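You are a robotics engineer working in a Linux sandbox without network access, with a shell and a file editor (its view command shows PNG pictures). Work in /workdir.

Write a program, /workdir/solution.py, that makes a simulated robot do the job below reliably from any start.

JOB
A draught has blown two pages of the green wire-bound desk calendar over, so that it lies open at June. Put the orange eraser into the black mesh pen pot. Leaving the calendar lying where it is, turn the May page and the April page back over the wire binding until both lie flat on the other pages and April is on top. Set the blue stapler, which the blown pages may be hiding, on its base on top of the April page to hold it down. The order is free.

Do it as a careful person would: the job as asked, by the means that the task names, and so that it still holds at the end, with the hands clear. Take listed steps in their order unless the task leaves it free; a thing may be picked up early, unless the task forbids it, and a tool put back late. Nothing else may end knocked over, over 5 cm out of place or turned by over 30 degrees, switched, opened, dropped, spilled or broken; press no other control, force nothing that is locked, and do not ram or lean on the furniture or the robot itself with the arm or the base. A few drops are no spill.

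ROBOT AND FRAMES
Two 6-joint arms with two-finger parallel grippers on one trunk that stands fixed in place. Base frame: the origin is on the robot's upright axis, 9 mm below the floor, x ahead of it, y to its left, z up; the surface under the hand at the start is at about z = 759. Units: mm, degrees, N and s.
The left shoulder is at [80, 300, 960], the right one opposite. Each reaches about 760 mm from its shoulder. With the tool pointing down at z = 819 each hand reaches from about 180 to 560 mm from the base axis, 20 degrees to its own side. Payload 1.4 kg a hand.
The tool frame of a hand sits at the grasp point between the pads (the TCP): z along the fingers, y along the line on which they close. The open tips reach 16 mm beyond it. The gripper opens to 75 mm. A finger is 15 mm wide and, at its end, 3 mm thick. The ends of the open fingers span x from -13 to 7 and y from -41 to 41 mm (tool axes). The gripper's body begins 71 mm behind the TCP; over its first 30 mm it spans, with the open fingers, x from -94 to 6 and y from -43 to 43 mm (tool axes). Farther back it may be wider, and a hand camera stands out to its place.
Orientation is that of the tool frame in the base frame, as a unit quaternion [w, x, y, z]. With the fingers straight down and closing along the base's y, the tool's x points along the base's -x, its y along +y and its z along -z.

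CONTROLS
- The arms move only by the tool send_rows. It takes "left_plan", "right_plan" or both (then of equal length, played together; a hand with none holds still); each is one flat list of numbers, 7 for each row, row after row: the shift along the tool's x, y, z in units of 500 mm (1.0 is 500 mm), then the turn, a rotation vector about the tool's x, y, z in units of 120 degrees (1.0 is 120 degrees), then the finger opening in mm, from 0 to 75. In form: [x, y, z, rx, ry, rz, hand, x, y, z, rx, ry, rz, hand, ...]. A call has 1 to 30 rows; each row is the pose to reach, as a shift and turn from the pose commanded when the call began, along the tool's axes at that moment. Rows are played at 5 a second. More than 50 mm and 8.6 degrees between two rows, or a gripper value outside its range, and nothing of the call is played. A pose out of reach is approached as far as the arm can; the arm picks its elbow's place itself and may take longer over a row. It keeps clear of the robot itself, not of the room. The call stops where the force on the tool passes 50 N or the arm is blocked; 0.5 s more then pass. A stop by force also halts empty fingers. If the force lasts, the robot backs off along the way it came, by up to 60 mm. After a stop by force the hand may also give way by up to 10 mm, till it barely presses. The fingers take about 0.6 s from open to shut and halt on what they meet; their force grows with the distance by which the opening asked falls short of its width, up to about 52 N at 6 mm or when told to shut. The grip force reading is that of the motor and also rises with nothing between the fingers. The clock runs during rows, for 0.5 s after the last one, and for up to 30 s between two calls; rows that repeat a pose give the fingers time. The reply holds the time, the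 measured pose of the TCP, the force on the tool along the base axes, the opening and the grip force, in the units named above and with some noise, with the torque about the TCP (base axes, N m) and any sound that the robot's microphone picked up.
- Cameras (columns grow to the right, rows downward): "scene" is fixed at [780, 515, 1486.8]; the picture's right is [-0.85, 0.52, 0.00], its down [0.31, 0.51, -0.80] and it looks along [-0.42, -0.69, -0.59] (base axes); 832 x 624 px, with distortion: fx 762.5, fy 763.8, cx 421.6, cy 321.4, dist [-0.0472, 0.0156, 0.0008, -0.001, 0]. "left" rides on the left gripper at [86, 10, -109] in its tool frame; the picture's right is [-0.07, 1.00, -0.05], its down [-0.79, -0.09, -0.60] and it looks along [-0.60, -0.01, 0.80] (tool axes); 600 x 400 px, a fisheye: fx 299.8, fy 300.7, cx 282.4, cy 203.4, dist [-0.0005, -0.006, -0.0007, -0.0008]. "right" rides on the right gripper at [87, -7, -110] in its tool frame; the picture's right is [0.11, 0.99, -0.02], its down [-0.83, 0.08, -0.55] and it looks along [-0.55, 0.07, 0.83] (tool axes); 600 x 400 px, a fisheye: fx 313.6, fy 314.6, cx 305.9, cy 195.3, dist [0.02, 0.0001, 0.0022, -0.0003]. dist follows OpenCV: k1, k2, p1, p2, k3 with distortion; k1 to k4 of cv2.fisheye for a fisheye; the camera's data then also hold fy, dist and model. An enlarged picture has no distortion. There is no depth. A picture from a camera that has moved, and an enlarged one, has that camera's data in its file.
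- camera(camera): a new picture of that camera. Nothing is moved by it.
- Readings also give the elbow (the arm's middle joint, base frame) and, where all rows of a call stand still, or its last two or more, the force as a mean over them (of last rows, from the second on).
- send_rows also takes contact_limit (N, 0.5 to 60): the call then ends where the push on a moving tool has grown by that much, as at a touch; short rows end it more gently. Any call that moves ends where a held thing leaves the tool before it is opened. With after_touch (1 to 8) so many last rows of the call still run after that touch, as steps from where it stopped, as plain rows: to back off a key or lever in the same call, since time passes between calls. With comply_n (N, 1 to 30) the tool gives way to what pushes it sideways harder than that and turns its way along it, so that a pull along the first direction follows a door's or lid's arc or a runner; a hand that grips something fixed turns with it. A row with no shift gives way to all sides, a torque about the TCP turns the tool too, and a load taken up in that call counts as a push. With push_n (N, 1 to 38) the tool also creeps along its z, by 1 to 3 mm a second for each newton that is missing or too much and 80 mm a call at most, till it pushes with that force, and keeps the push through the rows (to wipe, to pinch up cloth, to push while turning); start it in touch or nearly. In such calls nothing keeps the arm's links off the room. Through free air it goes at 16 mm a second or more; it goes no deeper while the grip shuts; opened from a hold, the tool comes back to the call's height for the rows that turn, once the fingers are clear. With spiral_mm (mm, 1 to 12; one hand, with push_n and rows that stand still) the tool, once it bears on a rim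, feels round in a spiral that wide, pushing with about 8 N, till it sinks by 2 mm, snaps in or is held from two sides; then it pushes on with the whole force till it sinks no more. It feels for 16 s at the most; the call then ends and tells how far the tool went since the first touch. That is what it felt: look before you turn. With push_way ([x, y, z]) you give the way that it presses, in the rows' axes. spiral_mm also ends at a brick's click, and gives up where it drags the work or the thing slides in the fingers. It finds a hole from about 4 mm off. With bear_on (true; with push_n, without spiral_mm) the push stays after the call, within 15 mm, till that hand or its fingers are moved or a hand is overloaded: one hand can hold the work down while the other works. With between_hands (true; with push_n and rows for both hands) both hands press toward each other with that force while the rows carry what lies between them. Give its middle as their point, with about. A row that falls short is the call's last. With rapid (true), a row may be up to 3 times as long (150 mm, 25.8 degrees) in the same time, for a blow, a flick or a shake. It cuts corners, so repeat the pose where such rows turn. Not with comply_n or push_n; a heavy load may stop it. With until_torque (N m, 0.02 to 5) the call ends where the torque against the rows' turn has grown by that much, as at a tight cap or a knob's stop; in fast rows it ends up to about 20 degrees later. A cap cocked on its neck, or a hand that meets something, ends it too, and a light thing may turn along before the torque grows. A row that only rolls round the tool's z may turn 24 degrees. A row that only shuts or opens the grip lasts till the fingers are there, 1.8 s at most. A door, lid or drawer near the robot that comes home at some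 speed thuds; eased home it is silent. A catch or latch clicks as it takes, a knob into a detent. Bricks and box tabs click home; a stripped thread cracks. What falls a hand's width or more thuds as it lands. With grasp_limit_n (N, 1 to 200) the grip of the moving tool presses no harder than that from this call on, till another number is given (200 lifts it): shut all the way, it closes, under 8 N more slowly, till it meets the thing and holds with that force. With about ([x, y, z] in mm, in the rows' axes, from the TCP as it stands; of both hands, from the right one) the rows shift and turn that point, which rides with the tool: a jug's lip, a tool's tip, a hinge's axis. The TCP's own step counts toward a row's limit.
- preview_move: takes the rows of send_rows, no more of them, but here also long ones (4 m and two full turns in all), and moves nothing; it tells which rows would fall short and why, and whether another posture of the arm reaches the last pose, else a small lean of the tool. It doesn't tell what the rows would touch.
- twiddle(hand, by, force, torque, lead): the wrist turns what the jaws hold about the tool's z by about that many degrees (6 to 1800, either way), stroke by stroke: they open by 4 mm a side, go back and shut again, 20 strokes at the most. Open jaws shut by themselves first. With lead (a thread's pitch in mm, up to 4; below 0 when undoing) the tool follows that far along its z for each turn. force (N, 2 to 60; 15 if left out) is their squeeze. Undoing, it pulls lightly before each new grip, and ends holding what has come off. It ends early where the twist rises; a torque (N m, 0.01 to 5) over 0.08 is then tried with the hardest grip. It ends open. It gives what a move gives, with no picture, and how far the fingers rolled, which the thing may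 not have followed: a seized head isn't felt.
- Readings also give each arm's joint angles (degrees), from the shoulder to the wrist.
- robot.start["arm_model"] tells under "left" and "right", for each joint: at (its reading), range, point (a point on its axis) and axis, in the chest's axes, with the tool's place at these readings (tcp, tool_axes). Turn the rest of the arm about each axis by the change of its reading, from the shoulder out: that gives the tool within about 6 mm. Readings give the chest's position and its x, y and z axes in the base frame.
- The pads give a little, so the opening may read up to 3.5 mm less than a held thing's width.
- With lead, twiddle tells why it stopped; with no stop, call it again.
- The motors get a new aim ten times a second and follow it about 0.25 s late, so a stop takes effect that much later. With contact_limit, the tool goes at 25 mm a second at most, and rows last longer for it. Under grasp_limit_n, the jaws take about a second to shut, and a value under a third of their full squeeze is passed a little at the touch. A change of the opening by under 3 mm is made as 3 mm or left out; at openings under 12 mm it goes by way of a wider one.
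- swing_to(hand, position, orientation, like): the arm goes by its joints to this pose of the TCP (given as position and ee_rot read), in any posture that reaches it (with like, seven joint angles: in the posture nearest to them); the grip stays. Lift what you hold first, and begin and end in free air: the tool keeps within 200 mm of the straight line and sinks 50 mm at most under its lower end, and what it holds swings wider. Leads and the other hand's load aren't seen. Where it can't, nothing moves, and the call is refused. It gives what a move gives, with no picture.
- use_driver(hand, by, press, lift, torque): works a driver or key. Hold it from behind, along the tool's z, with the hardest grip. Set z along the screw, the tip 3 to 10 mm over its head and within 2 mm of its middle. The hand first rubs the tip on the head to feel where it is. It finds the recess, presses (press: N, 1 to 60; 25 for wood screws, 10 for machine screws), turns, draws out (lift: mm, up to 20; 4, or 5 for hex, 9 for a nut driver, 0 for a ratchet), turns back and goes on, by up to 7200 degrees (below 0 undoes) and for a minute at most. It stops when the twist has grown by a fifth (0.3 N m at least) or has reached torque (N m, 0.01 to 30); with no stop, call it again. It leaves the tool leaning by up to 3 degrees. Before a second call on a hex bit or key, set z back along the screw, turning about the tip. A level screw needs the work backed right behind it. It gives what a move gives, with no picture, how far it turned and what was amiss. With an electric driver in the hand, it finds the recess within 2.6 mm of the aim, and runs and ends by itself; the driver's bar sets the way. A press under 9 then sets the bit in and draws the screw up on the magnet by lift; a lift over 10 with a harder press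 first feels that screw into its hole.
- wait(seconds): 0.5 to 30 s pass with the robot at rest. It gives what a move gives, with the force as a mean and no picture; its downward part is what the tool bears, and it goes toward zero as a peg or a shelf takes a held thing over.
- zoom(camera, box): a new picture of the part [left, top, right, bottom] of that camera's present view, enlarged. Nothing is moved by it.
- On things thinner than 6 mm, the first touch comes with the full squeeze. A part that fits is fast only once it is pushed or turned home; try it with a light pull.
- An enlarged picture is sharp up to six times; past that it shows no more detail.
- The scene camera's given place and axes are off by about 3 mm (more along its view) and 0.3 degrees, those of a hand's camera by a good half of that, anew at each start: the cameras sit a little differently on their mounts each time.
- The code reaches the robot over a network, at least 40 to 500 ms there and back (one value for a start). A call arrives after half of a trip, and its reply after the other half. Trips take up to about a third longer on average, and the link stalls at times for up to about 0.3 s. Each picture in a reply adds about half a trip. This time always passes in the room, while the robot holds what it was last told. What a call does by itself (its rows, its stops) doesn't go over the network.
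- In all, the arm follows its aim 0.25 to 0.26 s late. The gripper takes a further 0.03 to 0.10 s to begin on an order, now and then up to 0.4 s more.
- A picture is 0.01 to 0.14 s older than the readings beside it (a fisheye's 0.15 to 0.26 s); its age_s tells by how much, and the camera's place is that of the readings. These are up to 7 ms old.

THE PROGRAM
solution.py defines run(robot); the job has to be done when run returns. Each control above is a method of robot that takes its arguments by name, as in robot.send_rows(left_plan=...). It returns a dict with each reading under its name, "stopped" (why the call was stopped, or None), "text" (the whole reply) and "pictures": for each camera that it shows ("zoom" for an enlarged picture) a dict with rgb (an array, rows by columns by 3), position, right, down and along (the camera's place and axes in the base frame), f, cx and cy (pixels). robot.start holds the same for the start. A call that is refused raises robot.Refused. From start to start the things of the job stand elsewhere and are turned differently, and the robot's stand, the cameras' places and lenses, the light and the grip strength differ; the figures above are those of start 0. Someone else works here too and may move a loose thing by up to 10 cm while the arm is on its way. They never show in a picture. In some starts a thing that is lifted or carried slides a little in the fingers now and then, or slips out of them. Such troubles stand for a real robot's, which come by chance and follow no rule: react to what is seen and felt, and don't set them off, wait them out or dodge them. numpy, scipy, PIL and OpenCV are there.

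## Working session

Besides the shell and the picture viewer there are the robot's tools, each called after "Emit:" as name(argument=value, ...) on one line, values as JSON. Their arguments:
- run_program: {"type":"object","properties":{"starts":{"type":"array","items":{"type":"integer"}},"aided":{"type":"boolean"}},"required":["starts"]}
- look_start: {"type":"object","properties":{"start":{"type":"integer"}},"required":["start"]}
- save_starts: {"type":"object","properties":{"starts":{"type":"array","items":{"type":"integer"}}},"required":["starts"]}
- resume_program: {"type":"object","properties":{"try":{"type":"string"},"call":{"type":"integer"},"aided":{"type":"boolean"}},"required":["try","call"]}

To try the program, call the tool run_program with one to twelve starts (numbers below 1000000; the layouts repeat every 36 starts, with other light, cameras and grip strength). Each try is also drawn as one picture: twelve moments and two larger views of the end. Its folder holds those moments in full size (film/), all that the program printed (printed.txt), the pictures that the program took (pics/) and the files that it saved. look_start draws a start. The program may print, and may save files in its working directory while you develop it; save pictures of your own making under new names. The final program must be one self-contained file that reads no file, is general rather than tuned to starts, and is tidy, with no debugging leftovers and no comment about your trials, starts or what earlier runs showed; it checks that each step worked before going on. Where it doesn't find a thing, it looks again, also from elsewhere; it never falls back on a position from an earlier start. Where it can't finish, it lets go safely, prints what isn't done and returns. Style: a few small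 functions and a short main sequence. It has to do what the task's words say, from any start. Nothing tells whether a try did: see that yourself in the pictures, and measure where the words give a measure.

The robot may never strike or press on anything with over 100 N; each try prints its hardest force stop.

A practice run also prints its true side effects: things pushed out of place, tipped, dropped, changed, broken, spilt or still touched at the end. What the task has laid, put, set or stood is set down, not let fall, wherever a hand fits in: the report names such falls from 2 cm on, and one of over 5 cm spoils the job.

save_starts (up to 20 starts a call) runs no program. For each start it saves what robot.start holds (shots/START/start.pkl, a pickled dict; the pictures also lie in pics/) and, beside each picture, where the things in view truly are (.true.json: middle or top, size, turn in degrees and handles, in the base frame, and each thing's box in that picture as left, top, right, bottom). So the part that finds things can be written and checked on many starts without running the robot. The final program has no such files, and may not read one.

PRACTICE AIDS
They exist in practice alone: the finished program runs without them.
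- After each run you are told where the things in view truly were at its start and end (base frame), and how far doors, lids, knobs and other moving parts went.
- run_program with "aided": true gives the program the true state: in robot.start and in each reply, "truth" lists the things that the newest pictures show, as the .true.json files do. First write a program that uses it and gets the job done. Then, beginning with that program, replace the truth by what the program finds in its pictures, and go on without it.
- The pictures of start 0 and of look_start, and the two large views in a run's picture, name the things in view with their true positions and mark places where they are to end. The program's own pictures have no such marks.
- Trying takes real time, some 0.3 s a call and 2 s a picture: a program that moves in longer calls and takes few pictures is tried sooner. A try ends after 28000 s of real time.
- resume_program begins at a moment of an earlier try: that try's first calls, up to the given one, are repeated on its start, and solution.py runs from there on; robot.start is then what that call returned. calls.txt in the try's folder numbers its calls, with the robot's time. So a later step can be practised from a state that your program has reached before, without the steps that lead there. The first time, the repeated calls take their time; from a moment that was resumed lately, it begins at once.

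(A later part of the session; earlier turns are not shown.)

Emit:
run_program(starts=[264,265,266,267,268,269,270,271,272,273,274,275])

```text
start 264: the program ran to its end; ended at 211 s after 106 calls; force stops 0; side effects: none; picture: runs/041_start264/film.png
truly, at the start (base frame, mm): eraser middle [446.0, -47.0, 773.0], turned -1.0 degrees; pen pot middle [403.0, -196.0, 809.0], turned -91.0 degrees; april page middle [340.0, 25.0, 800.0], turned to 146.9 degrees (shut 0.0, open 335.0); may page middle [341.0, 25.0, 800.0], turned to 146.8 degrees (shut 0.0, open 335.0); stapler middle [300.0, 34.0, 774.0], turned -93.0 degrees; desk calendar middle [480.0, 22.0, 762.0], turned 89.0 degrees; hole punch lever middle [559.0, -434.0, 815.0], turned to -0.0 degrees (shut 0.0, open 16.0); hole punch middle [565.0, -442.0, 776.0], turned -144.0 degrees; stapler arm middle [300.0, 33.0, 800.0], turned to -0.0 degrees (shut 0.0, open 9.0); june page middle [467.0, 22.0, 766.0], turned to 0.2 degrees (shut 0.0, open 335.0); july page middle [467.0, 22.0, 766.0], turned to 0.2 degrees (shut 0.0, open 335.0); august page middle [467.0, 22.0, 766.0], turned to 0.1 degrees (shut 0.0, open 335.0); september page middle [467.0, 22.0, 765.0], turned to 0.1 degrees (shut 0.0, open 335.0); october page middle [467.0, 22.0, 765.0], turned to 0.1 degrees (shut 0.0, open 335.0); november page middle [467.0, 22.0, 765.0], turned to 0.0 degrees (shut 0.0, open 335.0); december page middle [467.0, 22.0, 764.0], turned to -0.0 degrees (shut 0.0, open 335.0)
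truly, at the end (base frame, mm): eraser middle [404.0, -193.0, 773.0], turned -148.0 degrees; pen pot middle [406.0, -195.0, 809.0], turned -91.0 degrees; april page middle [471.0, 27.0, 766.0], turned to 0.1 degrees (shut 0.0, open 335.0); may page middle [471.0, 27.0, 766.0], turned to 0.1 degrees (shut 0.0, open 335.0); stapler middle [477.0, 21.0, 783.0], turned -92.0 degrees; desk calendar middle [484.0, 27.0, 761.0], turned 89.0 degrees; hole punch lever middle [559.0, -434.0, 815.0], turned to -0.0 degrees (shut 0.0, open 16.0); stapler arm middle [477.0, 20.0, 810.0], turned to -0.0 degrees (shut 0.0, open 9.0); june page middle [471.0, 27.0, 766.0], turned to 0.1 degrees (shut 0.0, open 335.0); july page middle [471.0, 27.0, 766.0], turned to 0.1 degrees (shut 0.0, open 335.0); august page middle [471.0, 27.0, 766.0], turned to 0.1 degrees (shut 0.0, open 335.0); september page middle [470.0, 27.0, 765.0], turned to 0.0 degrees (shut 0.0, open 335.0); october page middle [470.0, 27.0, 765.0], turned to 0.0 degrees (shut 0.0, open 335.0); november page middle [470.0, 27.0, 765.0], turned to 0.0 degrees (shut 0.0, open 335.0); december page middle [470.0, 27.0, 764.0], turned to -0.0 degrees (shut 0.0, open 335.0); january page middle [470.0, 27.0, 759.0], turned to 360.0 degrees (shut 0.0, open 335.0)
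truly, parts that move: april page turns from 0 (shut) to 335 (open) degrees: 146.9 at the start, 0.1 to 147.3 on the way, 0.1 at the end; may page turns from 0 (shut) to 335 (open) degrees: 146.8 at the start, 0.1 to 147.3 on the way, 0.1 at the end; hole punch lever turns from 0 (shut) to 16 (open) degrees: -0 at the start, -0 to -0 on the way, -0 at the end; stapler arm turns from 0 (shut) to 9 (open) degrees: -0 at the start, -0 to -0 on the way, -0 at the end; june page turns from 0 (shut) to 335 (open) degrees: 0.2 at the start, 0.1 to 0.3 on the way, 0.1 at the end; july page turns from 0 (shut) to 335 (open) degrees: 0.2 at the start, 0.1 to 0.2 on the way, 0.1 at the end; august page turns from 0 (shut) to 335 (open) degrees: 0.1 at the start, 0.1 to 0.2 on the way, 0.1 at the end; september page turns from 0 (shut) to 335 (open) degrees: 0.1 at the start, 0 to 0.1 on the way, 0 at the end

start 265: the program ran to its end; ended at 235 s after 135 calls; force stops 0; side effects: none; picture: runs/041_start265/film.png
truly, at the start (base frame, mm): eraser middle [537.0, 30.0, 764.0], turned -5.0 degrees; pen pot middle [483.0, -116.0, 798.0], turned -95.0 degrees; april page middle [437.0, 109.0, 792.0], turned to 146.0 degrees (shut 0.0, open 335.0); may page middle [437.0, 109.0, 793.0], turned to 146.0 degrees (shut 0.0, open 335.0); stapler middle [397.0, 100.0, 764.0], turned -109.0 degrees; desk calendar middle [576.0, 96.0, 753.0], turned 85.0 degrees; sparkling water bottle middle [568.0, 355.0, 855.0], turned -71.0 degrees; lid middle [568.0, 355.0, 958.0], turned -71.0 degrees; stapler arm middle [396.0, 99.0, 787.0], turned to -0.0 degrees (shut 0.0, open 9.0); hole punch lever middle [590.0, -404.0, 803.0], turned to -0.0 degrees (shut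 0.0, open 16.0); mug middle [612.0, -247.0, 796.0], turned 161.0 degrees; hole punch middle [599.0, -402.0, 766.0], turned -80.0 degrees; pen middle [332.0, -544.0, 753.0], turned -15.0 degrees; june page middle [562.0, 98.0, 758.0], turned to 0.2 degrees (shut 0.0, open 335.0); july page middle [562.0, 98.0, 757.0], turned to 0.2 degrees (shut 0.0, open 335.0); august page middle [562.0, 98.0, 757.0], turned to 0.1 degrees (shut 0.0, open 335.0)
truly, at the end (base frame, mm): eraser middle [482.0, -115.0, 758.0], turned 8.0 degrees; pen pot middle [481.0, -115.0, 798.0], turned -95.0 degrees; april page middle [562.0, 98.0, 758.0], turned to 0.2 degrees (shut 0.0, open 335.0); may page middle [562.0, 98.0, 758.0], turned to 0.1 degrees (shut 0.0, open 335.0); stapler middle [559.0, 116.0, 773.0], turned -125.0 degrees; desk calendar middle [576.0, 96.0, 753.0], turned 85.0 degrees; lid middle [568.0, 355.0, 958.0], turned -71.0 degrees; sparkling water bottle middle [568.0, 355.0, 855.0], turned -71.0 degrees; pen middle [332.0, -544.0, 753.0], turned -15.0 degrees; pen middle [288.0, -585.0, 753.0], turned 0.0 degrees; hole punch lever middle [590.0, -404.0, 803.0], turned to -0.0 degrees (shut 0.0, open 16.0); stapler arm middle [559.0, 115.0, 797.0], turned to -0.0 degrees (shut 0.0, open 9.0); mug middle [612.0, -247.0, 796.0], turned 161.0 degrees; hole punch middle [599.0, -402.0, 766.0], turned -80.0 degrees; june page middle [562.0, 98.0, 758.0], turned to 0.1 degrees (shut 0.0, open 335.0); july page middle [562.0, 98.0, 757.0], turned to 0.1 degrees (shut 0.0, open 335.0)
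truly, parts that move: april page turns from 0 (shut) to 335 (open) degrees: 146 at the start, 0.2 to 146.1 on the way, 0.2 at the end; may page turns from 0 (shut) to 335 (open) degrees: 146 at the start, 0.1 to 146 on the way, 0.1 at the end; stapler arm turns from 0 (shut) to 9 (open) degrees: -0 at the start, -0 to -0 on the way, -0 at the end; hole punch lever turns from 0 (shut) to 16 (open) degrees: -0 at the start, -0 to -0 on the way, -0 at the end; june page turns from 0 (shut) to 335 (open) degrees: 0.2 at the start, 0.1 to 0.3 on the way, 0.1 at the end; july page turns from 0 (shut) to 335 (open) degrees: 0.2 at the start, 0.1 to 0.2 on the way, 0.1 at the end; august page turns from 0 (shut) to 335 (open) degrees: 0.1 at the start, 0.1 to 0.2 on the way, 0.1 at the end; september page turns from 0 (shut) to 335 (open) degrees: 0.1 at the start, 0.1 to 0.1 on the way, 0.1 at the end

start 266: the program ran to its end; ended at 246 s after 126 calls; force stops 0; side effects: none; picture: runs/041_start266/film.png
truly, at the start (base frame, mm): eraser middle [476.0, -61.0, 769.0], turned -5.0 degrees; pen pot middle [423.0, -207.0, 802.0], turned -95.0 degrees; april page middle [374.0, 18.0, 795.0], turned to 148.0 degrees (shut 0.0, open 335.0); may page middle [375.0, 18.0, 796.0], turned to 148.0 degrees (shut 0.0, open 335.0); stapler middle [340.0, 33.0, 769.0], turned -99.0 degrees; desk calendar middle [515.0, 6.0, 758.0], turned 85.0 degrees; hole punch lever middle [568.0, -441.0, 807.0], turned to -0.0 degrees (shut 0.0, open 16.0); hole punch middle [577.0, -446.0, 771.0], turned -119.0 degrees; stapler arm middle [340.0, 32.0, 793.0], turned to -0.0 degrees (shut 0.0, open 9.0); june page middle [501.0, 7.0, 763.0], turned to 0.2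 degrees (shut 0.0, open 335.0); july page middle [501.0, 7.0, 763.0], turned to 0.2 degrees (shut 0.0, open 335.0); august page middle [501.0, 7.0, 762.0], turned to 0.1 degrees (shut 0.0, open 335.0); september page middle [501.0, 7.0, 762.0], turned to 0.1 degrees (shut 0.0, open 335.0); october page middle [501.0, 7.0, 762.0], turned to 0.1 degrees (shut 0.0, open 335.0); november page middle [501.0, 7.0, 761.0], turned to 0.0 degrees (shut 0.0, open 335.0); december page middle [501.0, 7.0, 761.0], turned to -0.0 degrees (shut 0.0, open 335.0)
truly, at the end (base frame, mm): eraser middle [423.0, -205.0, 763.0], turned -126.0 degrees; pen pot middle [425.0, -207.0, 802.0], turned -95.0 degrees; april page middle [505.0, 21.0, 763.0], turned to 0.2 degrees (shut 0.0, open 335.0); may page middle [505.0, 21.0, 763.0], turned to 0.1 degrees (shut 0.0, open 335.0); stapler middle [506.0, 18.0, 778.0], turned -97.0 degrees; desk calendar middle [519.0, 20.0, 758.0], turned 85.0 degrees; hole punch lever middle [568.0, -441.0, 807.0], turned to -0.0 degrees (shut 0.0, open 16.0); stapler arm middle [506.0, 17.0, 802.0], turned to -0.0 degrees (shut 0.0, open 9.0); hole punch middle [577.0, -446.0, 771.0], turned -119.0 degrees; pen middle [275.0, -636.0, 758.0], turned -15.0 degrees; june page middle [505.0, 21.0, 763.0], turned to 0.1 degrees (shut 0.0, open 335.0); july page middle [505.0, 21.0, 762.0], turned to 0.1 degrees (shut 0.0, open 335.0); august page middle [505.0, 21.0, 762.0], turned to 0.1 degrees (shut 0.0, open 335.0); september page middle [505.0, 21.0, 762.0], turned to 0.1 degrees (shut 0.0, open 335.0); october page middle [505.0, 21.0, 761.0], turned to 0.0 degrees (shut 0.0, open 335.0); november page middle [505.0, 21.0, 761.0], turned to 0.0 degrees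 (shut 0.0, open 335.0)
truly, parts that move: april page turns from 0 (shut) to 335 (open) degrees: 148 at the start, 0 to 149.1 on the way, 0.2 at the end; may page turns from 0 (shut) to 335 (open) degrees: 148 at the start, 0 to 149 on the way, 0.1 at the end; hole punch lever turns from 0 (shut) to 16 (open) degrees: -0 at the start, -0 to -0 on the way, -0 at the end; stapler arm turns from 0 (shut) to 9 (open) degrees: -0 at the start, -0 to -0 on the way, -0 at the end; june page turns from 0 (shut) to 335 (open) degrees: 0.2 at the start, 0 to 0.3 on the way, 0.1 at the end; july page turns from 0 (shut) to 335 (open) degrees: 0.2 at the start, 0 to 0.2 on the way, 0.1 at the end; august page turns from 0 (shut) to 335 (open) degrees: 0.1 at the start, 0 to 0.2 on the way, 0.1 at the end; september page turns from 0 (shut) to 335 (open) degrees: 0.1 at the start, 0 to 0.1 on the way, 0.1 at the end

start 267: the program ran to its end; ended at 196 s after 139 calls; force stops 0; side effects: none; picture: runs/041_start267/film.png
truly, at the start (base frame, mm): eraser middle [447.0, 17.0, 770.0], turned 4.0 degrees; pen pot middle [419.0, -135.0, 803.0], turned -86.0 degrees; april page middle [333.0, 79.0, 794.0], turned to 150.0 degrees (shut 0.0, open 335.0); may page middle [333.0, 79.0, 794.0], turned to 150.0 degrees (shut 0.0, open 335.0); stapler middle [291.0, 84.0, 770.0], turned -83.0 degrees; desk calendar middle [474.0, 90.0, 759.0], turned 94.0 degrees; hole punch lever middle [553.0, -417.0, 809.0], turned to -0.0 degrees (shut 0.0, open 16.0); sparkling water bottle middle [574.0, -193.0, 861.0], turned -156.0 degrees; lid middle [574.0, -193.0, 964.0], turned -156.0 degrees; hole punch middle [562.0, -416.0, 772.0], turned -86.0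 degrees; june page middle [460.0, 89.0, 763.0], turned to 0.2 degrees (shut 0.0, open 335.0); july page middle [460.0, 89.0, 763.0], turned to 0.2 degrees (shut 0.0, open 335.0); august page middle [460.0, 89.0, 763.0], turned to 0.1 degrees (shut 0.0, open 335.0); september page middle [460.0, 89.0, 762.0], turned to 0.1 degrees (shut 0.0, open 335.0); october page middle [460.0, 89.0, 762.0], turned to 0.1 degrees (shut 0.0, open 335.0); november page middle [460.0, 89.0, 762.0], turned to 0.0 degrees (shut 0.0, open 335.0)
truly, at the end (base frame, mm): eraser middle [419.0, -135.0, 764.0], turned -135.0 degrees; pen pot middle [420.0, -136.0, 803.0], turned -86.0 degrees; april page middle [469.0, 103.0, 763.0], turned to 0.1 degrees (shut 0.0, open 335.0); may page middle [469.0, 103.0, 763.0], turned to 0.1 degrees (shut 0.0, open 335.0); stapler middle [466.0, 101.0, 779.0], turned -96.0 degrees; desk calendar middle [483.0, 103.0, 758.0], turned 93.0 degrees; lid middle [574.0, -193.0, 964.0], turned -156.0 degrees; stapler arm middle [467.0, 99.0, 804.0], turned to -0.0 degrees (shut 0.0, open 9.0); sparkling water bottle middle [574.0, -193.0, 861.0], turned -156.0 degrees; june page middle [469.0, 103.0, 763.0], turned to 0.1 degrees (shut 0.0, open 335.0); july page middle [469.0, 103.0, 763.0], turned to 0.1 degrees (shut 0.0, open 335.0); august page middle [469.0, 103.0, 763.0], turned to 0.1 degrees (shut 0.0, open 335.0); september page middle [469.0, 103.0, 762.0], turned to 0.0 degrees (shut 0.0, open 335.0); october page middle [469.0, 103.0, 762.0], turned to 0.0 degrees (shut 0.0, open 335.0); november page middle [469.0, 103.0, 762.0], turned to 0.0 degrees (shut 0.0, open 335.0); december page middle [469.0, 103.0, 761.0], turned to -0.0 degrees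 (shut 0.0, open 335.0)
truly, parts that move: april page turns from 0 (shut) to 335 (open) degrees: 150 at the start, 0.1 to 150.7 on the way, 0.1 at the end; may page turns from 0 (shut) to 335 (open) degrees: 150 at the start, 0.1 to 150.6 on the way, 0.1 at the end; hole punch lever turns from 0 (shut) to 16 (open) degrees: -0 at the start, -0 to -0 on the way, -0 at the end; june page turns from 0 (shut) to 335 (open) degrees: 0.2 at the start, 0.1 to 0.3 on the way, 0.1 at the end; july page turns from 0 (shut) to 335 (open) degrees: 0.2 at the start, 0.1 to 0.2 on the way, 0.1 at the end; august page turns from 0 (shut) to 335 (open) degrees: 0.1 at the start, 0.1 to 0.2 on the way, 0.1 at the end; september page turns from 0 (shut) to 335 (open) degrees: 0.1 at the start, 0 to 0.1 on the way, 0 at the end; october page turns from 0 (shut) to 335 (open) degrees: 0.1 at the start, 0 to 0.1 on the way, 0 at the end

start 268: the program ran to its end; ended at 170 s after 103 calls; force stops 0; side effects: none; picture: runs/041_start268/film.png
truly, at the start (base frame, mm): eraser middle [503.0, 32.0, 767.0], turned 7.0 degrees; pen pot middle [481.0, -122.0, 803.0], turned -83.0 degrees; april page middle [385.0, 89.0, 788.0], turned to 152.3 degrees (shut 0.0, open 335.0); may page middle [385.0, 89.0, 789.0], turned to 152.2 degrees (shut 0.0, open 335.0); stapler middle [335.0, 94.0, 767.0], turned -78.0 degrees; desk calendar middle [528.0, 105.0, 755.0], turned 97.0 degrees; stapler arm middle [335.0, 92.0, 793.0], turned to -0.0 degrees (shut 0.0, open 9.0); hole punch lever middle [632.0, -330.0, 806.0], turned to -0.0 degrees (shut 0.0, open 16.0); june page middle [514.0, 103.0, 760.0], turned to 0.2 degrees (shut 0.0, open 335.0); july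 page middle [514.0, 103.0, 760.0], turned to 0.2 degrees (shut 0.0, open 335.0); august page middle [514.0, 103.0, 759.0], turned to 0.1 degrees (shut 0.0, open 335.0); september page middle [514.0, 103.0, 759.0], turned to 0.1 degrees (shut 0.0, open 335.0); october page middle [514.0, 103.0, 759.0], turned to 0.1 degrees (shut 0.0, open 335.0); november page middle [514.0, 103.0, 758.0], turned to 0.0 degrees (shut 0.0, open 335.0); december page middle [514.0, 103.0, 758.0], turned to -0.0 degrees (shut 0.0, open 335.0); calendar stand middle [530.0, 105.0, 754.0], turned to -0.0 degrees (shut 0.0, open 24.0)
truly, at the end (base frame, mm): eraser middle [482.0, -117.0, 761.0], turned 155.0 degrees; pen pot middle [480.0, -122.0, 803.0], turned -83.0 degrees; april page middle [514.0, 104.0, 760.0], turned to 0.1 degrees (shut 0.0, open 335.0); may page middle [514.0, 104.0, 760.0], turned to 0.1 degrees (shut 0.0, open 335.0); stapler middle [511.0, 105.0, 777.0], turned -114.0 degrees; desk calendar middle [528.0, 105.0, 755.0], turned 97.0 degrees; stapler arm middle [511.0, 104.0, 802.0], turned to -0.0 degrees (shut 0.0, open 9.0); june page middle [514.0, 104.0, 760.0], turned to 0.1 degrees (shut 0.0, open 335.0); august page middle [514.0, 104.0, 759.0], turned to 0.1 degrees (shut 0.0, open 335.0); september page middle [514.0, 104.0, 759.0], turned to 0.1 degrees (shut 0.0, open 335.0); pen middle [422.0, -572.0, 756.0], turned -3.0 degrees; calendar stand middle [531.0, 105.0, 754.0], turned to -0.0 degrees (shut 0.0, open 24.0); hole punch lever middle [632.0, -330.0, 806.0], turned to -0.0 degrees (shut 0.0, open 16.0); pen middle [387.0, -621.0, 756.0], turned 12.0 degrees
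truly, parts that move: april page turns from 0 (shut) to 335 (open) degrees: 152.3 at the start, 0.1 to 152.3 on the way, 0.1 at the end; may page turns from 0 (shut) to 335 (open) degrees: 152.2 at the start, 0.1 to 152.3 on the way, 0.1 at the end; stapler arm turns from 0 (shut) to 9 (open) degrees: -0 at the start, -0 to -0 on the way, -0 at the end; hole punch lever turns from 0 (shut) to 16 (open) degrees: -0 at the start, -0 to -0 on the way, -0 at the end; june page turns from 0 (shut) to 335 (open) degrees: 0.2 at the start, 0.1 to 0.3 on the way, 0.1 at the end; july page turns from 0 (shut) to 335 (open) degrees: 0.2 at the start, 0.1 to 0.2 on the way, 0.1 at the end; august page turns from 0 (shut) to 335 (open) degrees: 0.1 at the start, 0.1 to 0.2 on the way, 0.1 at the end; september page turns from 0 (shut) to 335 (open) degrees: 0.1 at the start, 0 to 0.1 on the way, 0.1 at the end

start 269: the program ran to its end; ended at 164 s after 107 calls; force stops 0; side effects: none; picture: runs/041_start269/film.png
truly, at the start (base frame, mm): eraser middle [493.0, 23.0, 760.0], turned 0.0 degrees; pen pot middle [453.0, -127.0, 795.0], turned -90.0 degrees; april page middle [384.0, 93.0, 785.0], turned to 149.1 degrees (shut 0.0, open 335.0); may page middle [384.0, 93.0, 785.0], turned to 149.1 degrees (shut 0.0, open 335.0); stapler middle [346.0, 101.0, 760.0], turned -82.0 degrees; desk calendar middle [525.0, 93.0, 749.0], turned 90.0 degrees; hole punch lever middle [528.0, -350.0, 799.0], turned to -0.0 degrees (shut 0.0, open 16.0); hole punch middle [537.0, -351.0, 762.0], turned -96.0 degrees; stapler arm middle [347.0, 100.0, 785.0], turned to -0.0 degrees (shut 0.0, open 9.0); lid middle [622.0, 412.0, 898.0], turned -63.0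 degrees; coffee jar middle [622.0, 412.0, 826.0], turned -63.0 degrees; june page middle [512.0, 93.0, 753.0], turned to 0.2 degrees (shut 0.0, open 335.0); july page middle [512.0, 93.0, 753.0], turned to 0.2 degrees (shut 0.0, open 335.0); august page middle [512.0, 93.0, 753.0], turned to 0.1 degrees (shut 0.0, open 335.0); september page middle [512.0, 93.0, 752.0], turned to 0.1 degrees (shut 0.0, open 335.0); october page middle [512.0, 93.0, 752.0], turned to 0.1 degrees (shut 0.0, open 335.0)
truly, at the end (base frame, mm): eraser middle [461.0, -141.0, 780.0], turned 34.0 degrees; pen pot middle [456.0, -126.0, 795.0], turned -91.0 degrees; april page middle [518.0, 102.0, 754.0], turned to 0.2 degrees (shut 0.0, open 335.0); may page middle [518.0, 102.0, 754.0], turned to 0.1 degrees (shut 0.0, open 335.0); stapler middle [501.0, 100.0, 770.0], turned -109.0 degrees; desk calendar middle [532.0, 102.0, 749.0], turned 90.0 degrees; hole punch lever middle [528.0, -350.0, 799.0], turned to -0.0 degrees (shut 0.0, open 16.0); stapler arm middle [501.0, 99.0, 795.0], turned to -0.0 degrees (shut 0.0, open 9.0); hole punch middle [537.0, -351.0, 762.0], turned -96.0 degrees; lid middle [622.0, 412.0, 898.0], turned -63.0 degrees; pen middle [343.0, -567.0, 749.0], turned -10.0 degrees; june page middle [518.0, 102.0, 753.0], turned to 0.1 degrees (shut 0.0, open 335.0); july page middle [518.0, 102.0, 753.0], turned to 0.1 degrees (shut 0.0, open 335.0); august page middle [518.0, 102.0, 753.0], turned to 0.1 degrees (shut 0.0, open 335.0); september page middle [518.0, 102.0, 752.0], turned to 0.1 degrees (shut 0.0, open 335.0); october page middle [518.0, 102.0, 752.0], turned to 0.0 degrees (shut 0.0, open 335.0)
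truly, parts that move: april page turns from 0 (shut) to 335 (open) degrees: 149.1 at the start, 0.1 to 149.5 on the way, 0.2 at the end; may page turns from 0 (shut) to 335 (open) degrees: 149.1 at the start, 0.1 to 149.5 on the way, 0.1 at the end; hole punch lever turns from 0 (shut) to 16 (open) degrees: -0 at the start, -0 to -0 on the way, -0 at the end; stapler arm turns from 0 (shut) to 9 (open) degrees: -0 at the start, -0 to -0 on the way, -0 at the end; june page turns from 0 (shut) to 335 (open) degrees: 0.2 at the start, 0.1 to 0.3 on the way, 0.1 at the end; july page turns from 0 (shut) to 335 (open) degrees: 0.2 at the start, 0.1 to 0.2 on the way, 0.1 at the end; august page turns from 0 (shut) to 335 (open) degrees: 0.1 at the start, 0.1 to 0.2 on the way, 0.1 at the end; september page turns from 0 (shut) to 335 (open) degrees: 0.1 at the start, 0 to 0.1 on the way, 0.1 at the end

start 270: the program ran to its end; ended at 195 s after 107 calls; force stops 0; side effects: none; picture: runs/041_start270/film.png
truly, at the start (base frame, mm): eraser middle [541.0, 67.0, 763.0], turned 4.0 degrees; pen pot middle [511.0, -86.0, 797.0], turned -86.0 degrees; april page middle [428.0, 129.0, 788.0], turned to 149.6 degrees (shut 0.0, open 335.0); may page middle [428.0, 129.0, 788.0], turned to 149.6 degrees (shut 0.0, open 335.0); stapler middle [394.0, 137.0, 762.0], turned -85.0 degrees; desk calendar middle [569.0, 139.0, 752.0], turned 94.0 degrees; stapler arm middle [394.0, 136.0, 785.0], turned to -0.0 degrees (shut 0.0, open 9.0); hole punch lever middle [604.0, -319.0, 801.0], turned to -0.0 degrees (shut 0.0, open 16.0); hole punch middle [613.0, -316.0, 765.0], turned -66.0 degrees; june page middle [555.0, 138.0, 757.0], turned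 to 0.2 degrees (shut 0.0, open 335.0); july page middle [555.0, 138.0, 756.0], turned to 0.2 degrees (shut 0.0, open 335.0); august page middle [555.0, 138.0, 756.0], turned to 0.1 degrees (shut 0.0, open 335.0); september page middle [555.0, 138.0, 756.0], turned to 0.1 degrees (shut 0.0, open 335.0); october page middle [555.0, 138.0, 755.0], turned to 0.1 degrees (shut 0.0, open 335.0); november page middle [555.0, 138.0, 755.0], turned to 0.0 degrees (shut 0.0, open 335.0); december page middle [555.0, 138.0, 755.0], turned to -0.0 degrees (shut 0.0, open 335.0)
truly, at the end (base frame, mm): eraser middle [509.0, -86.0, 757.0], turned -3.0 degrees; pen pot middle [509.0, -86.0, 797.0], turned -87.0 degrees; april page middle [558.0, 141.0, 757.0], turned to 0.2 degrees (shut 0.0, open 335.0); may page middle [558.0, 141.0, 757.0], turned to 0.1 degrees (shut 0.0, open 335.0); stapler middle [547.0, 156.0, 772.0], turned -116.0 degrees; desk calendar middle [572.0, 142.0, 752.0], turned 93.0 degrees; stapler arm middle [547.0, 155.0, 795.0], turned to -0.0 degrees (shut 0.0, open 9.0); pen middle [431.0, -532.0, 753.0], turned -6.0 degrees; hole punch lever middle [604.0, -319.0, 801.0], turned to -0.0 degrees (shut 0.0, open 16.0); pen middle [394.0, -579.0, 753.0], turned 9.0 degrees; june page middle [558.0, 141.0, 757.0], turned to 0.1 degrees (shut 0.0, open 335.0); july page middle [558.0, 141.0, 756.0], turned to 0.1 degrees (shut 0.0, open 335.0); august page middle [558.0, 141.0, 756.0], turned to 0.1 degrees (shut 0.0, open 335.0); september page middle [558.0, 141.0, 756.0], turned to 0.1 degrees (shut 0.0, open 335.0); october page middle [558.0, 141.0, 755.0], turned to 0.0 degrees (shut 0.0, open 335.0); november page middle [558.0, 141.0, 755.0],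 turned to 0.0 degrees (shut 0.0, open 335.0)
truly, parts that move: april page turns from 0 (shut) to 335 (open) degrees: 149.6 at the start, 0.1 to 149.7 on the way, 0.2 at the end; may page turns from 0 (shut) to 335 (open) degrees: 149.6 at the start, 0.1 to 149.6 on the way, 0.1 at the end; stapler arm turns from 0 (shut) to 9 (open) degrees: -0 at the start, -0 to -0 on the way, -0 at the end; hole punch lever turns from 0 (shut) to 16 (open) degrees: -0 at the start, -0 to -0 on the way, -0 at the end; june page turns from 0 (shut) to 335 (open) degrees: 0.2 at the start, 0.1 to 0.3 on the way, 0.1 at the end; july page turns from 0 (shut) to 335 (open) degrees: 0.2 at the start, 0.1 to 0.2 on the way, 0.1 at the end; august page turns from 0 (shut) to 335 (open) degrees: 0.1 at the start, 0 to 0.2 on the way, 0.1 at the end; september page turns from 0 (shut) to 335 (open) degrees: 0.1 at the start, 0 to 0.1 on the way, 0.1 at the end

start 271: the program ran to its end; ended at 194 s after 103 calls; force stops 0; side effects: none; picture: runs/041_start271/film.png
truly, at the start (base frame, mm): eraser middle [516.0, 27.0, 759.0], turned 5.0 degrees; pen pot middle [490.0, -126.0, 796.0], turned -85.0 degrees; april page middle [407.0, 88.0, 792.0], turned to 141.1 degrees (shut 0.0, open 335.0); may page middle [407.0, 88.0, 792.0], turned to 141.0 degrees (shut 0.0, open 335.0); stapler middle [359.0, 75.0, 760.0], turned -103.0 degrees; desk calendar middle [542.0, 100.0, 748.0], turned 95.0 degrees; hole punch lever middle [607.0, -339.0, 797.0], turned to -0.0 degrees (shut 0.0, open 16.0); stapler arm middle [359.0, 74.0, 788.0], turned to -0.0 degrees (shut 0.0, open 9.0); hole punch middle [616.0, -339.0, 761.0], turned -90.0 degrees; june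 page middle [528.0, 99.0, 752.0], turned to 0.2 degrees (shut 0.0, open 335.0); july page middle [528.0, 99.0, 752.0], turned to 0.2 degrees (shut 0.0, open 335.0); august page middle [528.0, 99.0, 752.0], turned to 0.1 degrees (shut 0.0, open 335.0); september page middle [528.0, 99.0, 751.0], turned to 0.1 degrees (shut 0.0, open 335.0); october page middle [528.0, 99.0, 751.0], turned to 0.1 degrees (shut 0.0, open 335.0); november page middle [528.0, 99.0, 751.0], turned to 0.0 degrees (shut 0.0, open 335.0); december page middle [528.0, 99.0, 750.0], turned to -0.0 degrees (shut 0.0, open 335.0)
truly, at the end (base frame, mm): eraser middle [492.0, -119.0, 754.0], turned -25.0 degrees; pen pot middle [489.0, -126.0, 796.0], turned -85.0 degrees; april page middle [528.0, 99.0, 753.0], turned to 0.1 degrees (shut 0.0, open 335.0); may page middle [528.0, 99.0, 753.0], turned to 0.1 degrees (shut 0.0, open 335.0); stapler middle [526.0, 126.0, 770.0], turned -115.0 degrees; desk calendar middle [542.0, 100.0, 748.0], turned 95.0 degrees; stapler arm middle [526.0, 125.0, 797.0], turned to -0.0 degrees (shut 0.0, open 9.0); hole punch lever middle [607.0, -339.0, 797.0], turned to -0.0 degrees (shut 0.0, open 16.0); pen middle [419.0, -574.0, 749.0], turned -5.0 degrees; june page middle [528.0, 99.0, 752.0], turned to 0.1 degrees (shut 0.0, open 335.0); july page middle [528.0, 99.0, 752.0], turned to 0.1 degrees (shut 0.0, open 335.0); august page middle [528.0, 99.0, 752.0], turned to 0.1 degrees (shut 0.0, open 335.0); december page middle [528.0, 99.0, 750.0], turned to -0.0 degrees (shut 0.0, open 335.0); calendar stand middle [545.0, 100.0, 746.0], turned to -0.0 degrees (shut 0.0, open 24.0); pen middle [383.0, -622.0, 749.0], turned 10.0 degrees; hole punch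 middle [616.0, -339.0, 761.0], turned -90.0 degrees
truly, parts that move: april page turns from 0 (shut) to 335 (open) degrees: 141.1 at the start, 0.1 to 141.1 on the way, 0.1 at the end; may page turns from 0 (shut) to 335 (open) degrees: 141 at the start, 0.1 to 141.1 on the way, 0.1 at the end; hole punch lever turns from 0 (shut) to 16 (open) degrees: -0 at the start, -0 to -0 on the way, -0 at the end; stapler arm turns from 0 (shut) to 9 (open) degrees: -0 at the start, -0 to -0 on the way, -0 at the end; june page turns from 0 (shut) to 335 (open) degrees: 0.2 at the start, 0 to 0.3 on the way, 0.1 at the end; july page turns from 0 (shut) to 335 (open) degrees: 0.2 at the start, 0 to 0.2 on the way, 0.1 at the end; august page turns from 0 (shut) to 335 (open) degrees: 0.1 at the start, 0 to 0.2 on the way, 0.1 at the end; september page turns from 0 (shut) to 335 (open) degrees: 0.1 at the start, 0 to 0.1 on the way, 0 at the end

start 272: the program ran to its end; ended at 159 s after 102 calls; force stops 0; side effects: none; picture: runs/041_start272/film.png
truly, at the start (base frame, mm): eraser middle [455.0, -42.0, 762.0], turned 0.0 degrees; pen pot middle [414.0, -191.0, 795.0], turned -90.0 degrees; april page middle [349.0, 29.0, 790.0], turned to 146.1 degrees (shut 0.0, open 335.0); may page middle [349.0, 29.0, 790.0], turned to 146.1 degrees (shut 0.0, open 335.0); stapler middle [318.0, 36.0, 763.0], turned -79.0 degrees; desk calendar middle [488.0, 28.0, 751.0], turned 90.0 degrees; hole punch lever middle [525.0, -409.0, 802.0], turned to -0.0 degrees (shut 0.0, open 16.0); hole punch middle [533.0, -402.0, 765.0], turned -46.0 degrees; stapler arm middle [318.0, 35.0, 788.0], turned to -0.0 degrees (shut 0.0, open 9.0); june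 page middle [474.0, 28.0, 756.0], turned to 0.2 degrees (shut 0.0, open 335.0); july page middle [474.0, 28.0, 755.0], turned to 0.2 degrees (shut 0.0, open 335.0); august page middle [474.0, 28.0, 755.0], turned to 0.1 degrees (shut 0.0, open 335.0); september page middle [474.0, 28.0, 755.0], turned to 0.1 degrees (shut 0.0, open 335.0); october page middle [474.0, 28.0, 754.0], turned to 0.1 degrees (shut 0.0, open 335.0); november page middle [474.0, 28.0, 754.0], turned to 0.0 degrees (shut 0.0, open 335.0); december page middle [474.0, 28.0, 754.0], turned to -0.0 degrees (shut 0.0, open 335.0)
truly, at the end (base frame, mm): eraser middle [407.0, -184.0, 781.0], turned 93.0 degrees; pen pot middle [414.0, -192.0, 795.0], turned -91.0 degrees; april page middle [475.0, 28.0, 756.0], turned to 0.1 degrees (shut 0.0, open 335.0); may page middle [475.0, 28.0, 756.0], turned to 0.1 degrees (shut 0.0, open 335.0); stapler middle [475.0, 31.0, 772.0], turned -91.0 degrees; desk calendar middle [489.0, 28.0, 751.0], turned 90.0 degrees; hole punch lever middle [525.0, -409.0, 802.0], turned to -0.0 degrees (shut 0.0, open 16.0); hole punch middle [533.0, -402.0, 765.0], turned -46.0 degrees; stapler arm middle [476.0, 30.0, 797.0], turned to -0.0 degrees (shut 0.0, open 9.0); pen middle [300.0, -630.0, 751.0], turned -10.0 degrees; june page middle [475.0, 28.0, 755.0], turned to 0.1 degrees (shut 0.0, open 335.0); july page middle [475.0, 28.0, 755.0], turned to 0.1 degrees (shut 0.0, open 335.0); august page middle [475.0, 28.0, 755.0], turned to 0.1 degrees (shut 0.0, open 335.0); september page middle [475.0, 28.0, 754.0], turned to 0.0 degrees (shut 0.0, open 335.0); october page middle [475.0, 28.0, 754.0], turned to 0.0 degrees (shut 0.0, open 335.0); november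 page middle [475.0, 28.0, 754.0], turned to 0.0 degrees (shut 0.0, open 335.0)
truly, parts that move: april page turns from 0 (shut) to 335 (open) degrees: 146.1 at the start, 0 to 146.3 on the way, 0.1 at the end; may page turns from 0 (shut) to 335 (open) degrees: 146.1 at the start, 0 to 146.2 on the way, 0.1 at the end; hole punch lever turns from 0 (shut) to 16 (open) degrees: -0 at the start, -0 to -0 on the way, -0 at the end; stapler arm turns from 0 (shut) to 9 (open) degrees: -0 at the start, -0 to -0 on the way, -0 at the end; june page turns from 0 (shut) to 335 (open) degrees: 0.2 at the start, 0 to 0.3 on the way, 0.1 at the end; july page turns from 0 (shut) to 335 (open) degrees: 0.2 at the start, 0 to 0.2 on the way, 0.1 at the end; august page turns from 0 (shut) to 335 (open) degrees: 0.1 at the start, 0 to 0.2 on the way, 0.1 at the end; september page turns from 0 (shut) to 335 (open) degrees: 0.1 at the start, 0 to 0.1 on the way, 0 at the end

start 273: the program ran to its end; ended at 210 s after 125 calls; force stops 0; side effects: none; picture: runs/041_start273/film.png
truly, at the start (base frame, mm): eraser middle [469.0, -103.0, 769.0], turned -2.0 degrees; pen pot middle [424.0, -252.0, 801.0], turned -92.0 degrees; april page middle [363.0, -29.0, 796.0], turned to 147.1 degrees (shut 0.0, open 335.0); may page middle [364.0, -29.0, 796.0], turned to 147.0 degrees (shut 0.0, open 335.0); stapler middle [320.0, -36.0, 770.0], turned -94.0 degrees; desk calendar middle [504.0, -34.0, 758.0], turned 88.0 degrees; hole punch lever middle [525.0, -469.0, 810.0], turned to -0.0 degrees (shut 0.0, open 16.0); hole punch middle [535.0, -467.0, 772.0], turned -75.0 degrees; stapler arm middle [320.0, -37.0, 797.0], turned to -0.0 degrees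 (shut 0.0, open 9.0); june page middle [490.0, -34.0, 762.0], turned to 0.2 degrees (shut 0.0, open 335.0); july page middle [490.0, -34.0, 762.0], turned to 0.2 degrees (shut 0.0, open 335.0); august page middle [490.0, -34.0, 762.0], turned to 0.1 degrees (shut 0.0, open 335.0); september page middle [490.0, -34.0, 761.0], turned to 0.1 degrees (shut 0.0, open 335.0); october page middle [490.0, -34.0, 761.0], turned to 0.1 degrees (shut 0.0, open 335.0); november page middle [490.0, -34.0, 761.0], turned to 0.0 degrees (shut 0.0, open 335.0); december page middle [490.0, -34.0, 760.0], turned to -0.0 degrees (shut 0.0, open 335.0)
truly, at the end (base frame, mm): eraser middle [422.0, -266.0, 787.0], turned 12.0 degrees; pen pot middle [423.0, -251.0, 801.0], turned -92.0 degrees; april page middle [492.0, -29.0, 762.0], turned to 0.1 degrees (shut 0.0, open 335.0); may page middle [492.0, -29.0, 762.0], turned to 0.1 degrees (shut 0.0, open 335.0); stapler middle [496.0, -28.0, 780.0], turned -93.0 degrees; desk calendar middle [506.0, -29.0, 758.0], turned 88.0 degrees; hole punch lever middle [525.0, -469.0, 810.0], turned to -0.0 degrees (shut 0.0, open 16.0); stapler arm middle [496.0, -30.0, 806.0], turned to -0.0 degrees (shut 0.0, open 9.0); hole punch middle [535.0, -467.0, 772.0], turned -75.0 degrees; june page middle [492.0, -29.0, 762.0], turned to 0.1 degrees (shut 0.0, open 335.0); july page middle [492.0, -29.0, 762.0], turned to 0.1 degrees (shut 0.0, open 335.0); august page middle [492.0, -29.0, 762.0], turned to 0.1 degrees (shut 0.0, open 335.0); september page middle [492.0, -29.0, 761.0], turned to 0.0 degrees (shut 0.0, open 335.0); october page middle [492.0, -29.0, 761.0], turned to 0.0 degrees (shut 0.0, open 335.0); november page middle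 [492.0, -29.0, 761.0], turned to 0.0 degrees (shut 0.0, open 335.0); december page middle [492.0, -29.0, 760.0], turned to -0.0 degrees (shut 0.0, open 335.0)
truly, parts that move: april page turns from 0 (shut) to 335 (open) degrees: 147.1 at the start, 0.1 to 147.6 on the way, 0.1 at the end; may page turns from 0 (shut) to 335 (open) degrees: 147 at the start, 0.1 to 147.6 on the way, 0.1 at the end; hole punch lever turns from 0 (shut) to 16 (open) degrees: -0 at the start, -0 to -0 on the way, -0 at the end; stapler arm turns from 0 (shut) to 9 (open) degrees: -0 at the start, -0 to -0 on the way, -0 at the end; june page turns from 0 (shut) to 335 (open) degrees: 0.2 at the start, 0.1 to 0.3 on the way, 0.1 at the end; july page turns from 0 (shut) to 335 (open) degrees: 0.2 at the start, 0 to 0.2 on the way, 0.1 at the end; august page turns from 0 (shut) to 335 (open) degrees: 0.1 at the start, 0 to 0.2 on the way, 0.1 at the end; september page turns from 0 (shut) to 335 (open) degrees: 0.1 at the start, 0 to 0.1 on the way, 0 at the end

start 274: the program ran to its end; ended at 169 s after 102 calls; force stops 0; side effects: none; picture: runs/041_start274/film.png
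truly, at the start (base frame, mm): eraser middle [548.0, -37.0, 760.0], turned 0.0 degrees; pen pot middle [507.0, -187.0, 796.0], turned -90.0 degrees; april page middle [439.0, 33.0, 784.0], turned to 150.6 degrees (shut 0.0, open 335.0); may page middle [439.0, 33.0, 784.0], turned to 150.5 degrees (shut 0.0, open 335.0); stapler middle [391.0, 34.0, 760.0], turned -101.0 degrees; desk calendar middle [581.0, 32.0, 749.0], turned 90.0 degrees; hole punch lever middle [569.0, -408.0, 800.0], turned to -0.0 degrees (shut 0.0, open 16.0); hole punch middle [577.0, -413.0, 763.0], turned -125.0 degrees; sparkling water bottle middle [663.0, 286.0, 851.0], turned -99.0 degrees; lid middle [663.0, 286.0, 955.0], turned -99.0 degrees; stapler arm middle [391.0, 32.0, 784.0], turned to -0.0 degrees (shut 0.0, open 9.0); june page middle [567.0, 32.0, 754.0], turned to 0.2 degrees (shut 0.0, open 335.0); july page middle [567.0, 32.0, 754.0], turned to 0.2 degrees (shut 0.0, open 335.0); august page middle [567.0, 32.0, 753.0], turned to 0.1 degrees (shut 0.0, open 335.0); september page middle [567.0, 32.0, 753.0], turned to 0.1 degrees (shut 0.0, open 335.0); pen middle [395.0, -626.0, 750.0], turned -10.0 degrees
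truly, at the end (base frame, mm): eraser middle [517.0, -197.0, 760.0], turned -126.0 degrees; pen pot middle [506.0, -189.0, 796.0], turned -93.0 degrees; april page middle [568.0, 33.0, 754.0], turned to 0.1 degrees (shut 0.0, open 335.0); may page middle [568.0, 33.0, 754.0], turned to 0.1 degrees (shut 0.0, open 335.0); stapler middle [573.0, 52.0, 769.0], turned -121.0 degrees; desk calendar middle [582.0, 33.0, 749.0], turned 90.0 degrees; hole punch lever middle [569.0, -408.0, 800.0], turned to -0.0 degrees (shut 0.0, open 16.0); lid middle [663.0, 286.0, 955.0], turned -99.0 degrees; hole punch middle [577.0, -413.0, 763.0], turned -125.0 degrees; sparkling water bottle middle [663.0, 286.0, 851.0], turned -99.0 degrees; pen middle [395.0, -626.0, 750.0], turned -10.0 degrees; stapler arm middle [573.0, 51.0, 793.0], turned to -0.0 degrees (shut 0.0, open 9.0)
truly, parts that move: april page turns from 0 (shut) to 335 (open) degrees: 150.6 at the start, 0.1 to 150.7 on the way, 0.1 at the end; may page turns from 0 (shut) to 335 (open) degrees: 150.5 at the start, 0.1 to 150.7 on the way, 0.1 at the end; hole punch lever turns from 0 (shut) to 16 (open) degrees: -0 at the start, -0 to -0 on the way, -0 at the end; stapler arm turns from 0 (shut) to 9 (open) degrees: -0 at the start, -0 to -0 on the way, -0 at the end; june page turns from 0 (shut) to 335 (open) degrees: 0.2 at the start, 0.1 to 0.3 on the way, 0.1 at the end; july page turns from 0 (shut) to 335 (open) degrees: 0.2 at the start, 0 to 0.2 on the way, 0.1 at the end; august page turns from 0 (shut) to 335 (open) degrees: 0.1 at the start, 0 to 0.2 on the way, 0.1 at the end; september page turns from 0 (shut) to 335 (open) degrees: 0.1 at the start, 0 to 0.1 on the way, 0 at the end

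start 275: the program ran to its end; ended at 170 s after 102 calls; force stops 0; side effects: none; picture: runs/041_start275/film.png
truly, at the start (base frame, mm): eraser middle [623.0, -142.0, 763.0], turned -4.0 degrees; pen pot middle [573.0, -289.0, 796.0], turned -94.0 degrees; april page middle [517.0, -64.0, 786.0], turned to 152.3 degrees (shut 0.0, open 335.0); may page middle [518.0, -64.0, 786.0], turned to 152.2 degrees (shut 0.0, open 335.0); stapler middle [466.0, -64.0, 765.0], turned -82.0 degrees; desk calendar middle [660.0, -74.0, 752.0], turned 86.0 degrees; stapler arm middle [466.0, -65.0, 791.0], turned to -0.0 degrees (shut 0.0, open 9.0)
truly, at the end (base frame, mm): eraser middle [572.0, -284.0, 758.0], turned 30.0 degrees; pen pot middle [572.0, -289.0, 796.0], turned -94.0 degrees; april page middle [647.0, -73.0, 757.0], turned to 0.1 degrees (shut 0.0, open 335.0); may page middle [647.0, -73.0, 757.0], turned to 0.1 degrees (shut 0.0, open 335.0); stapler middle [655.0, -55.0, 774.0], turned -126.0 degrees; desk calendar middle [660.0, -74.0, 752.0], turned 86.0 degrees
truly, parts that move: april page turns from 0 (shut) to 335 (open) degrees: 152.3 at the start, 0.1 to 152.4 on the way, 0.1 at the end; may page turns from 0 (shut) to 335 (open) degrees: 152.2 at the start, 0.1 to 152.3 on the way, 0.1 at the end; stapler arm turns from 0 (shut) to 9 (open) degrees: -0 at the start, -0 to -0 on the way, -0 at the end; june page turns from 0 (shut) to 335 (open) degrees: 0.2 at the start, 0.1 to 0.3 on the way, 0.1 at the end; july page turns from 0 (shut) to 335 (open) degrees: 0.2 at the start, 0 to 0.2 on the way, 0.1 at the end; august page turns from 0 (shut) to 335 (open) degrees: 0.1 at the start, 0 to 0.2 on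 the way, 0.1 at the end; september page turns from 0 (shut) to 335 (open) degrees: 0.1 at the start, 0 to 0.1 on the way, 0 at the end; october page turns from 0 (shut) to 335 (open) degrees: 0.1 at the start, 0 to 0.1 on the way, 0 at the end
```

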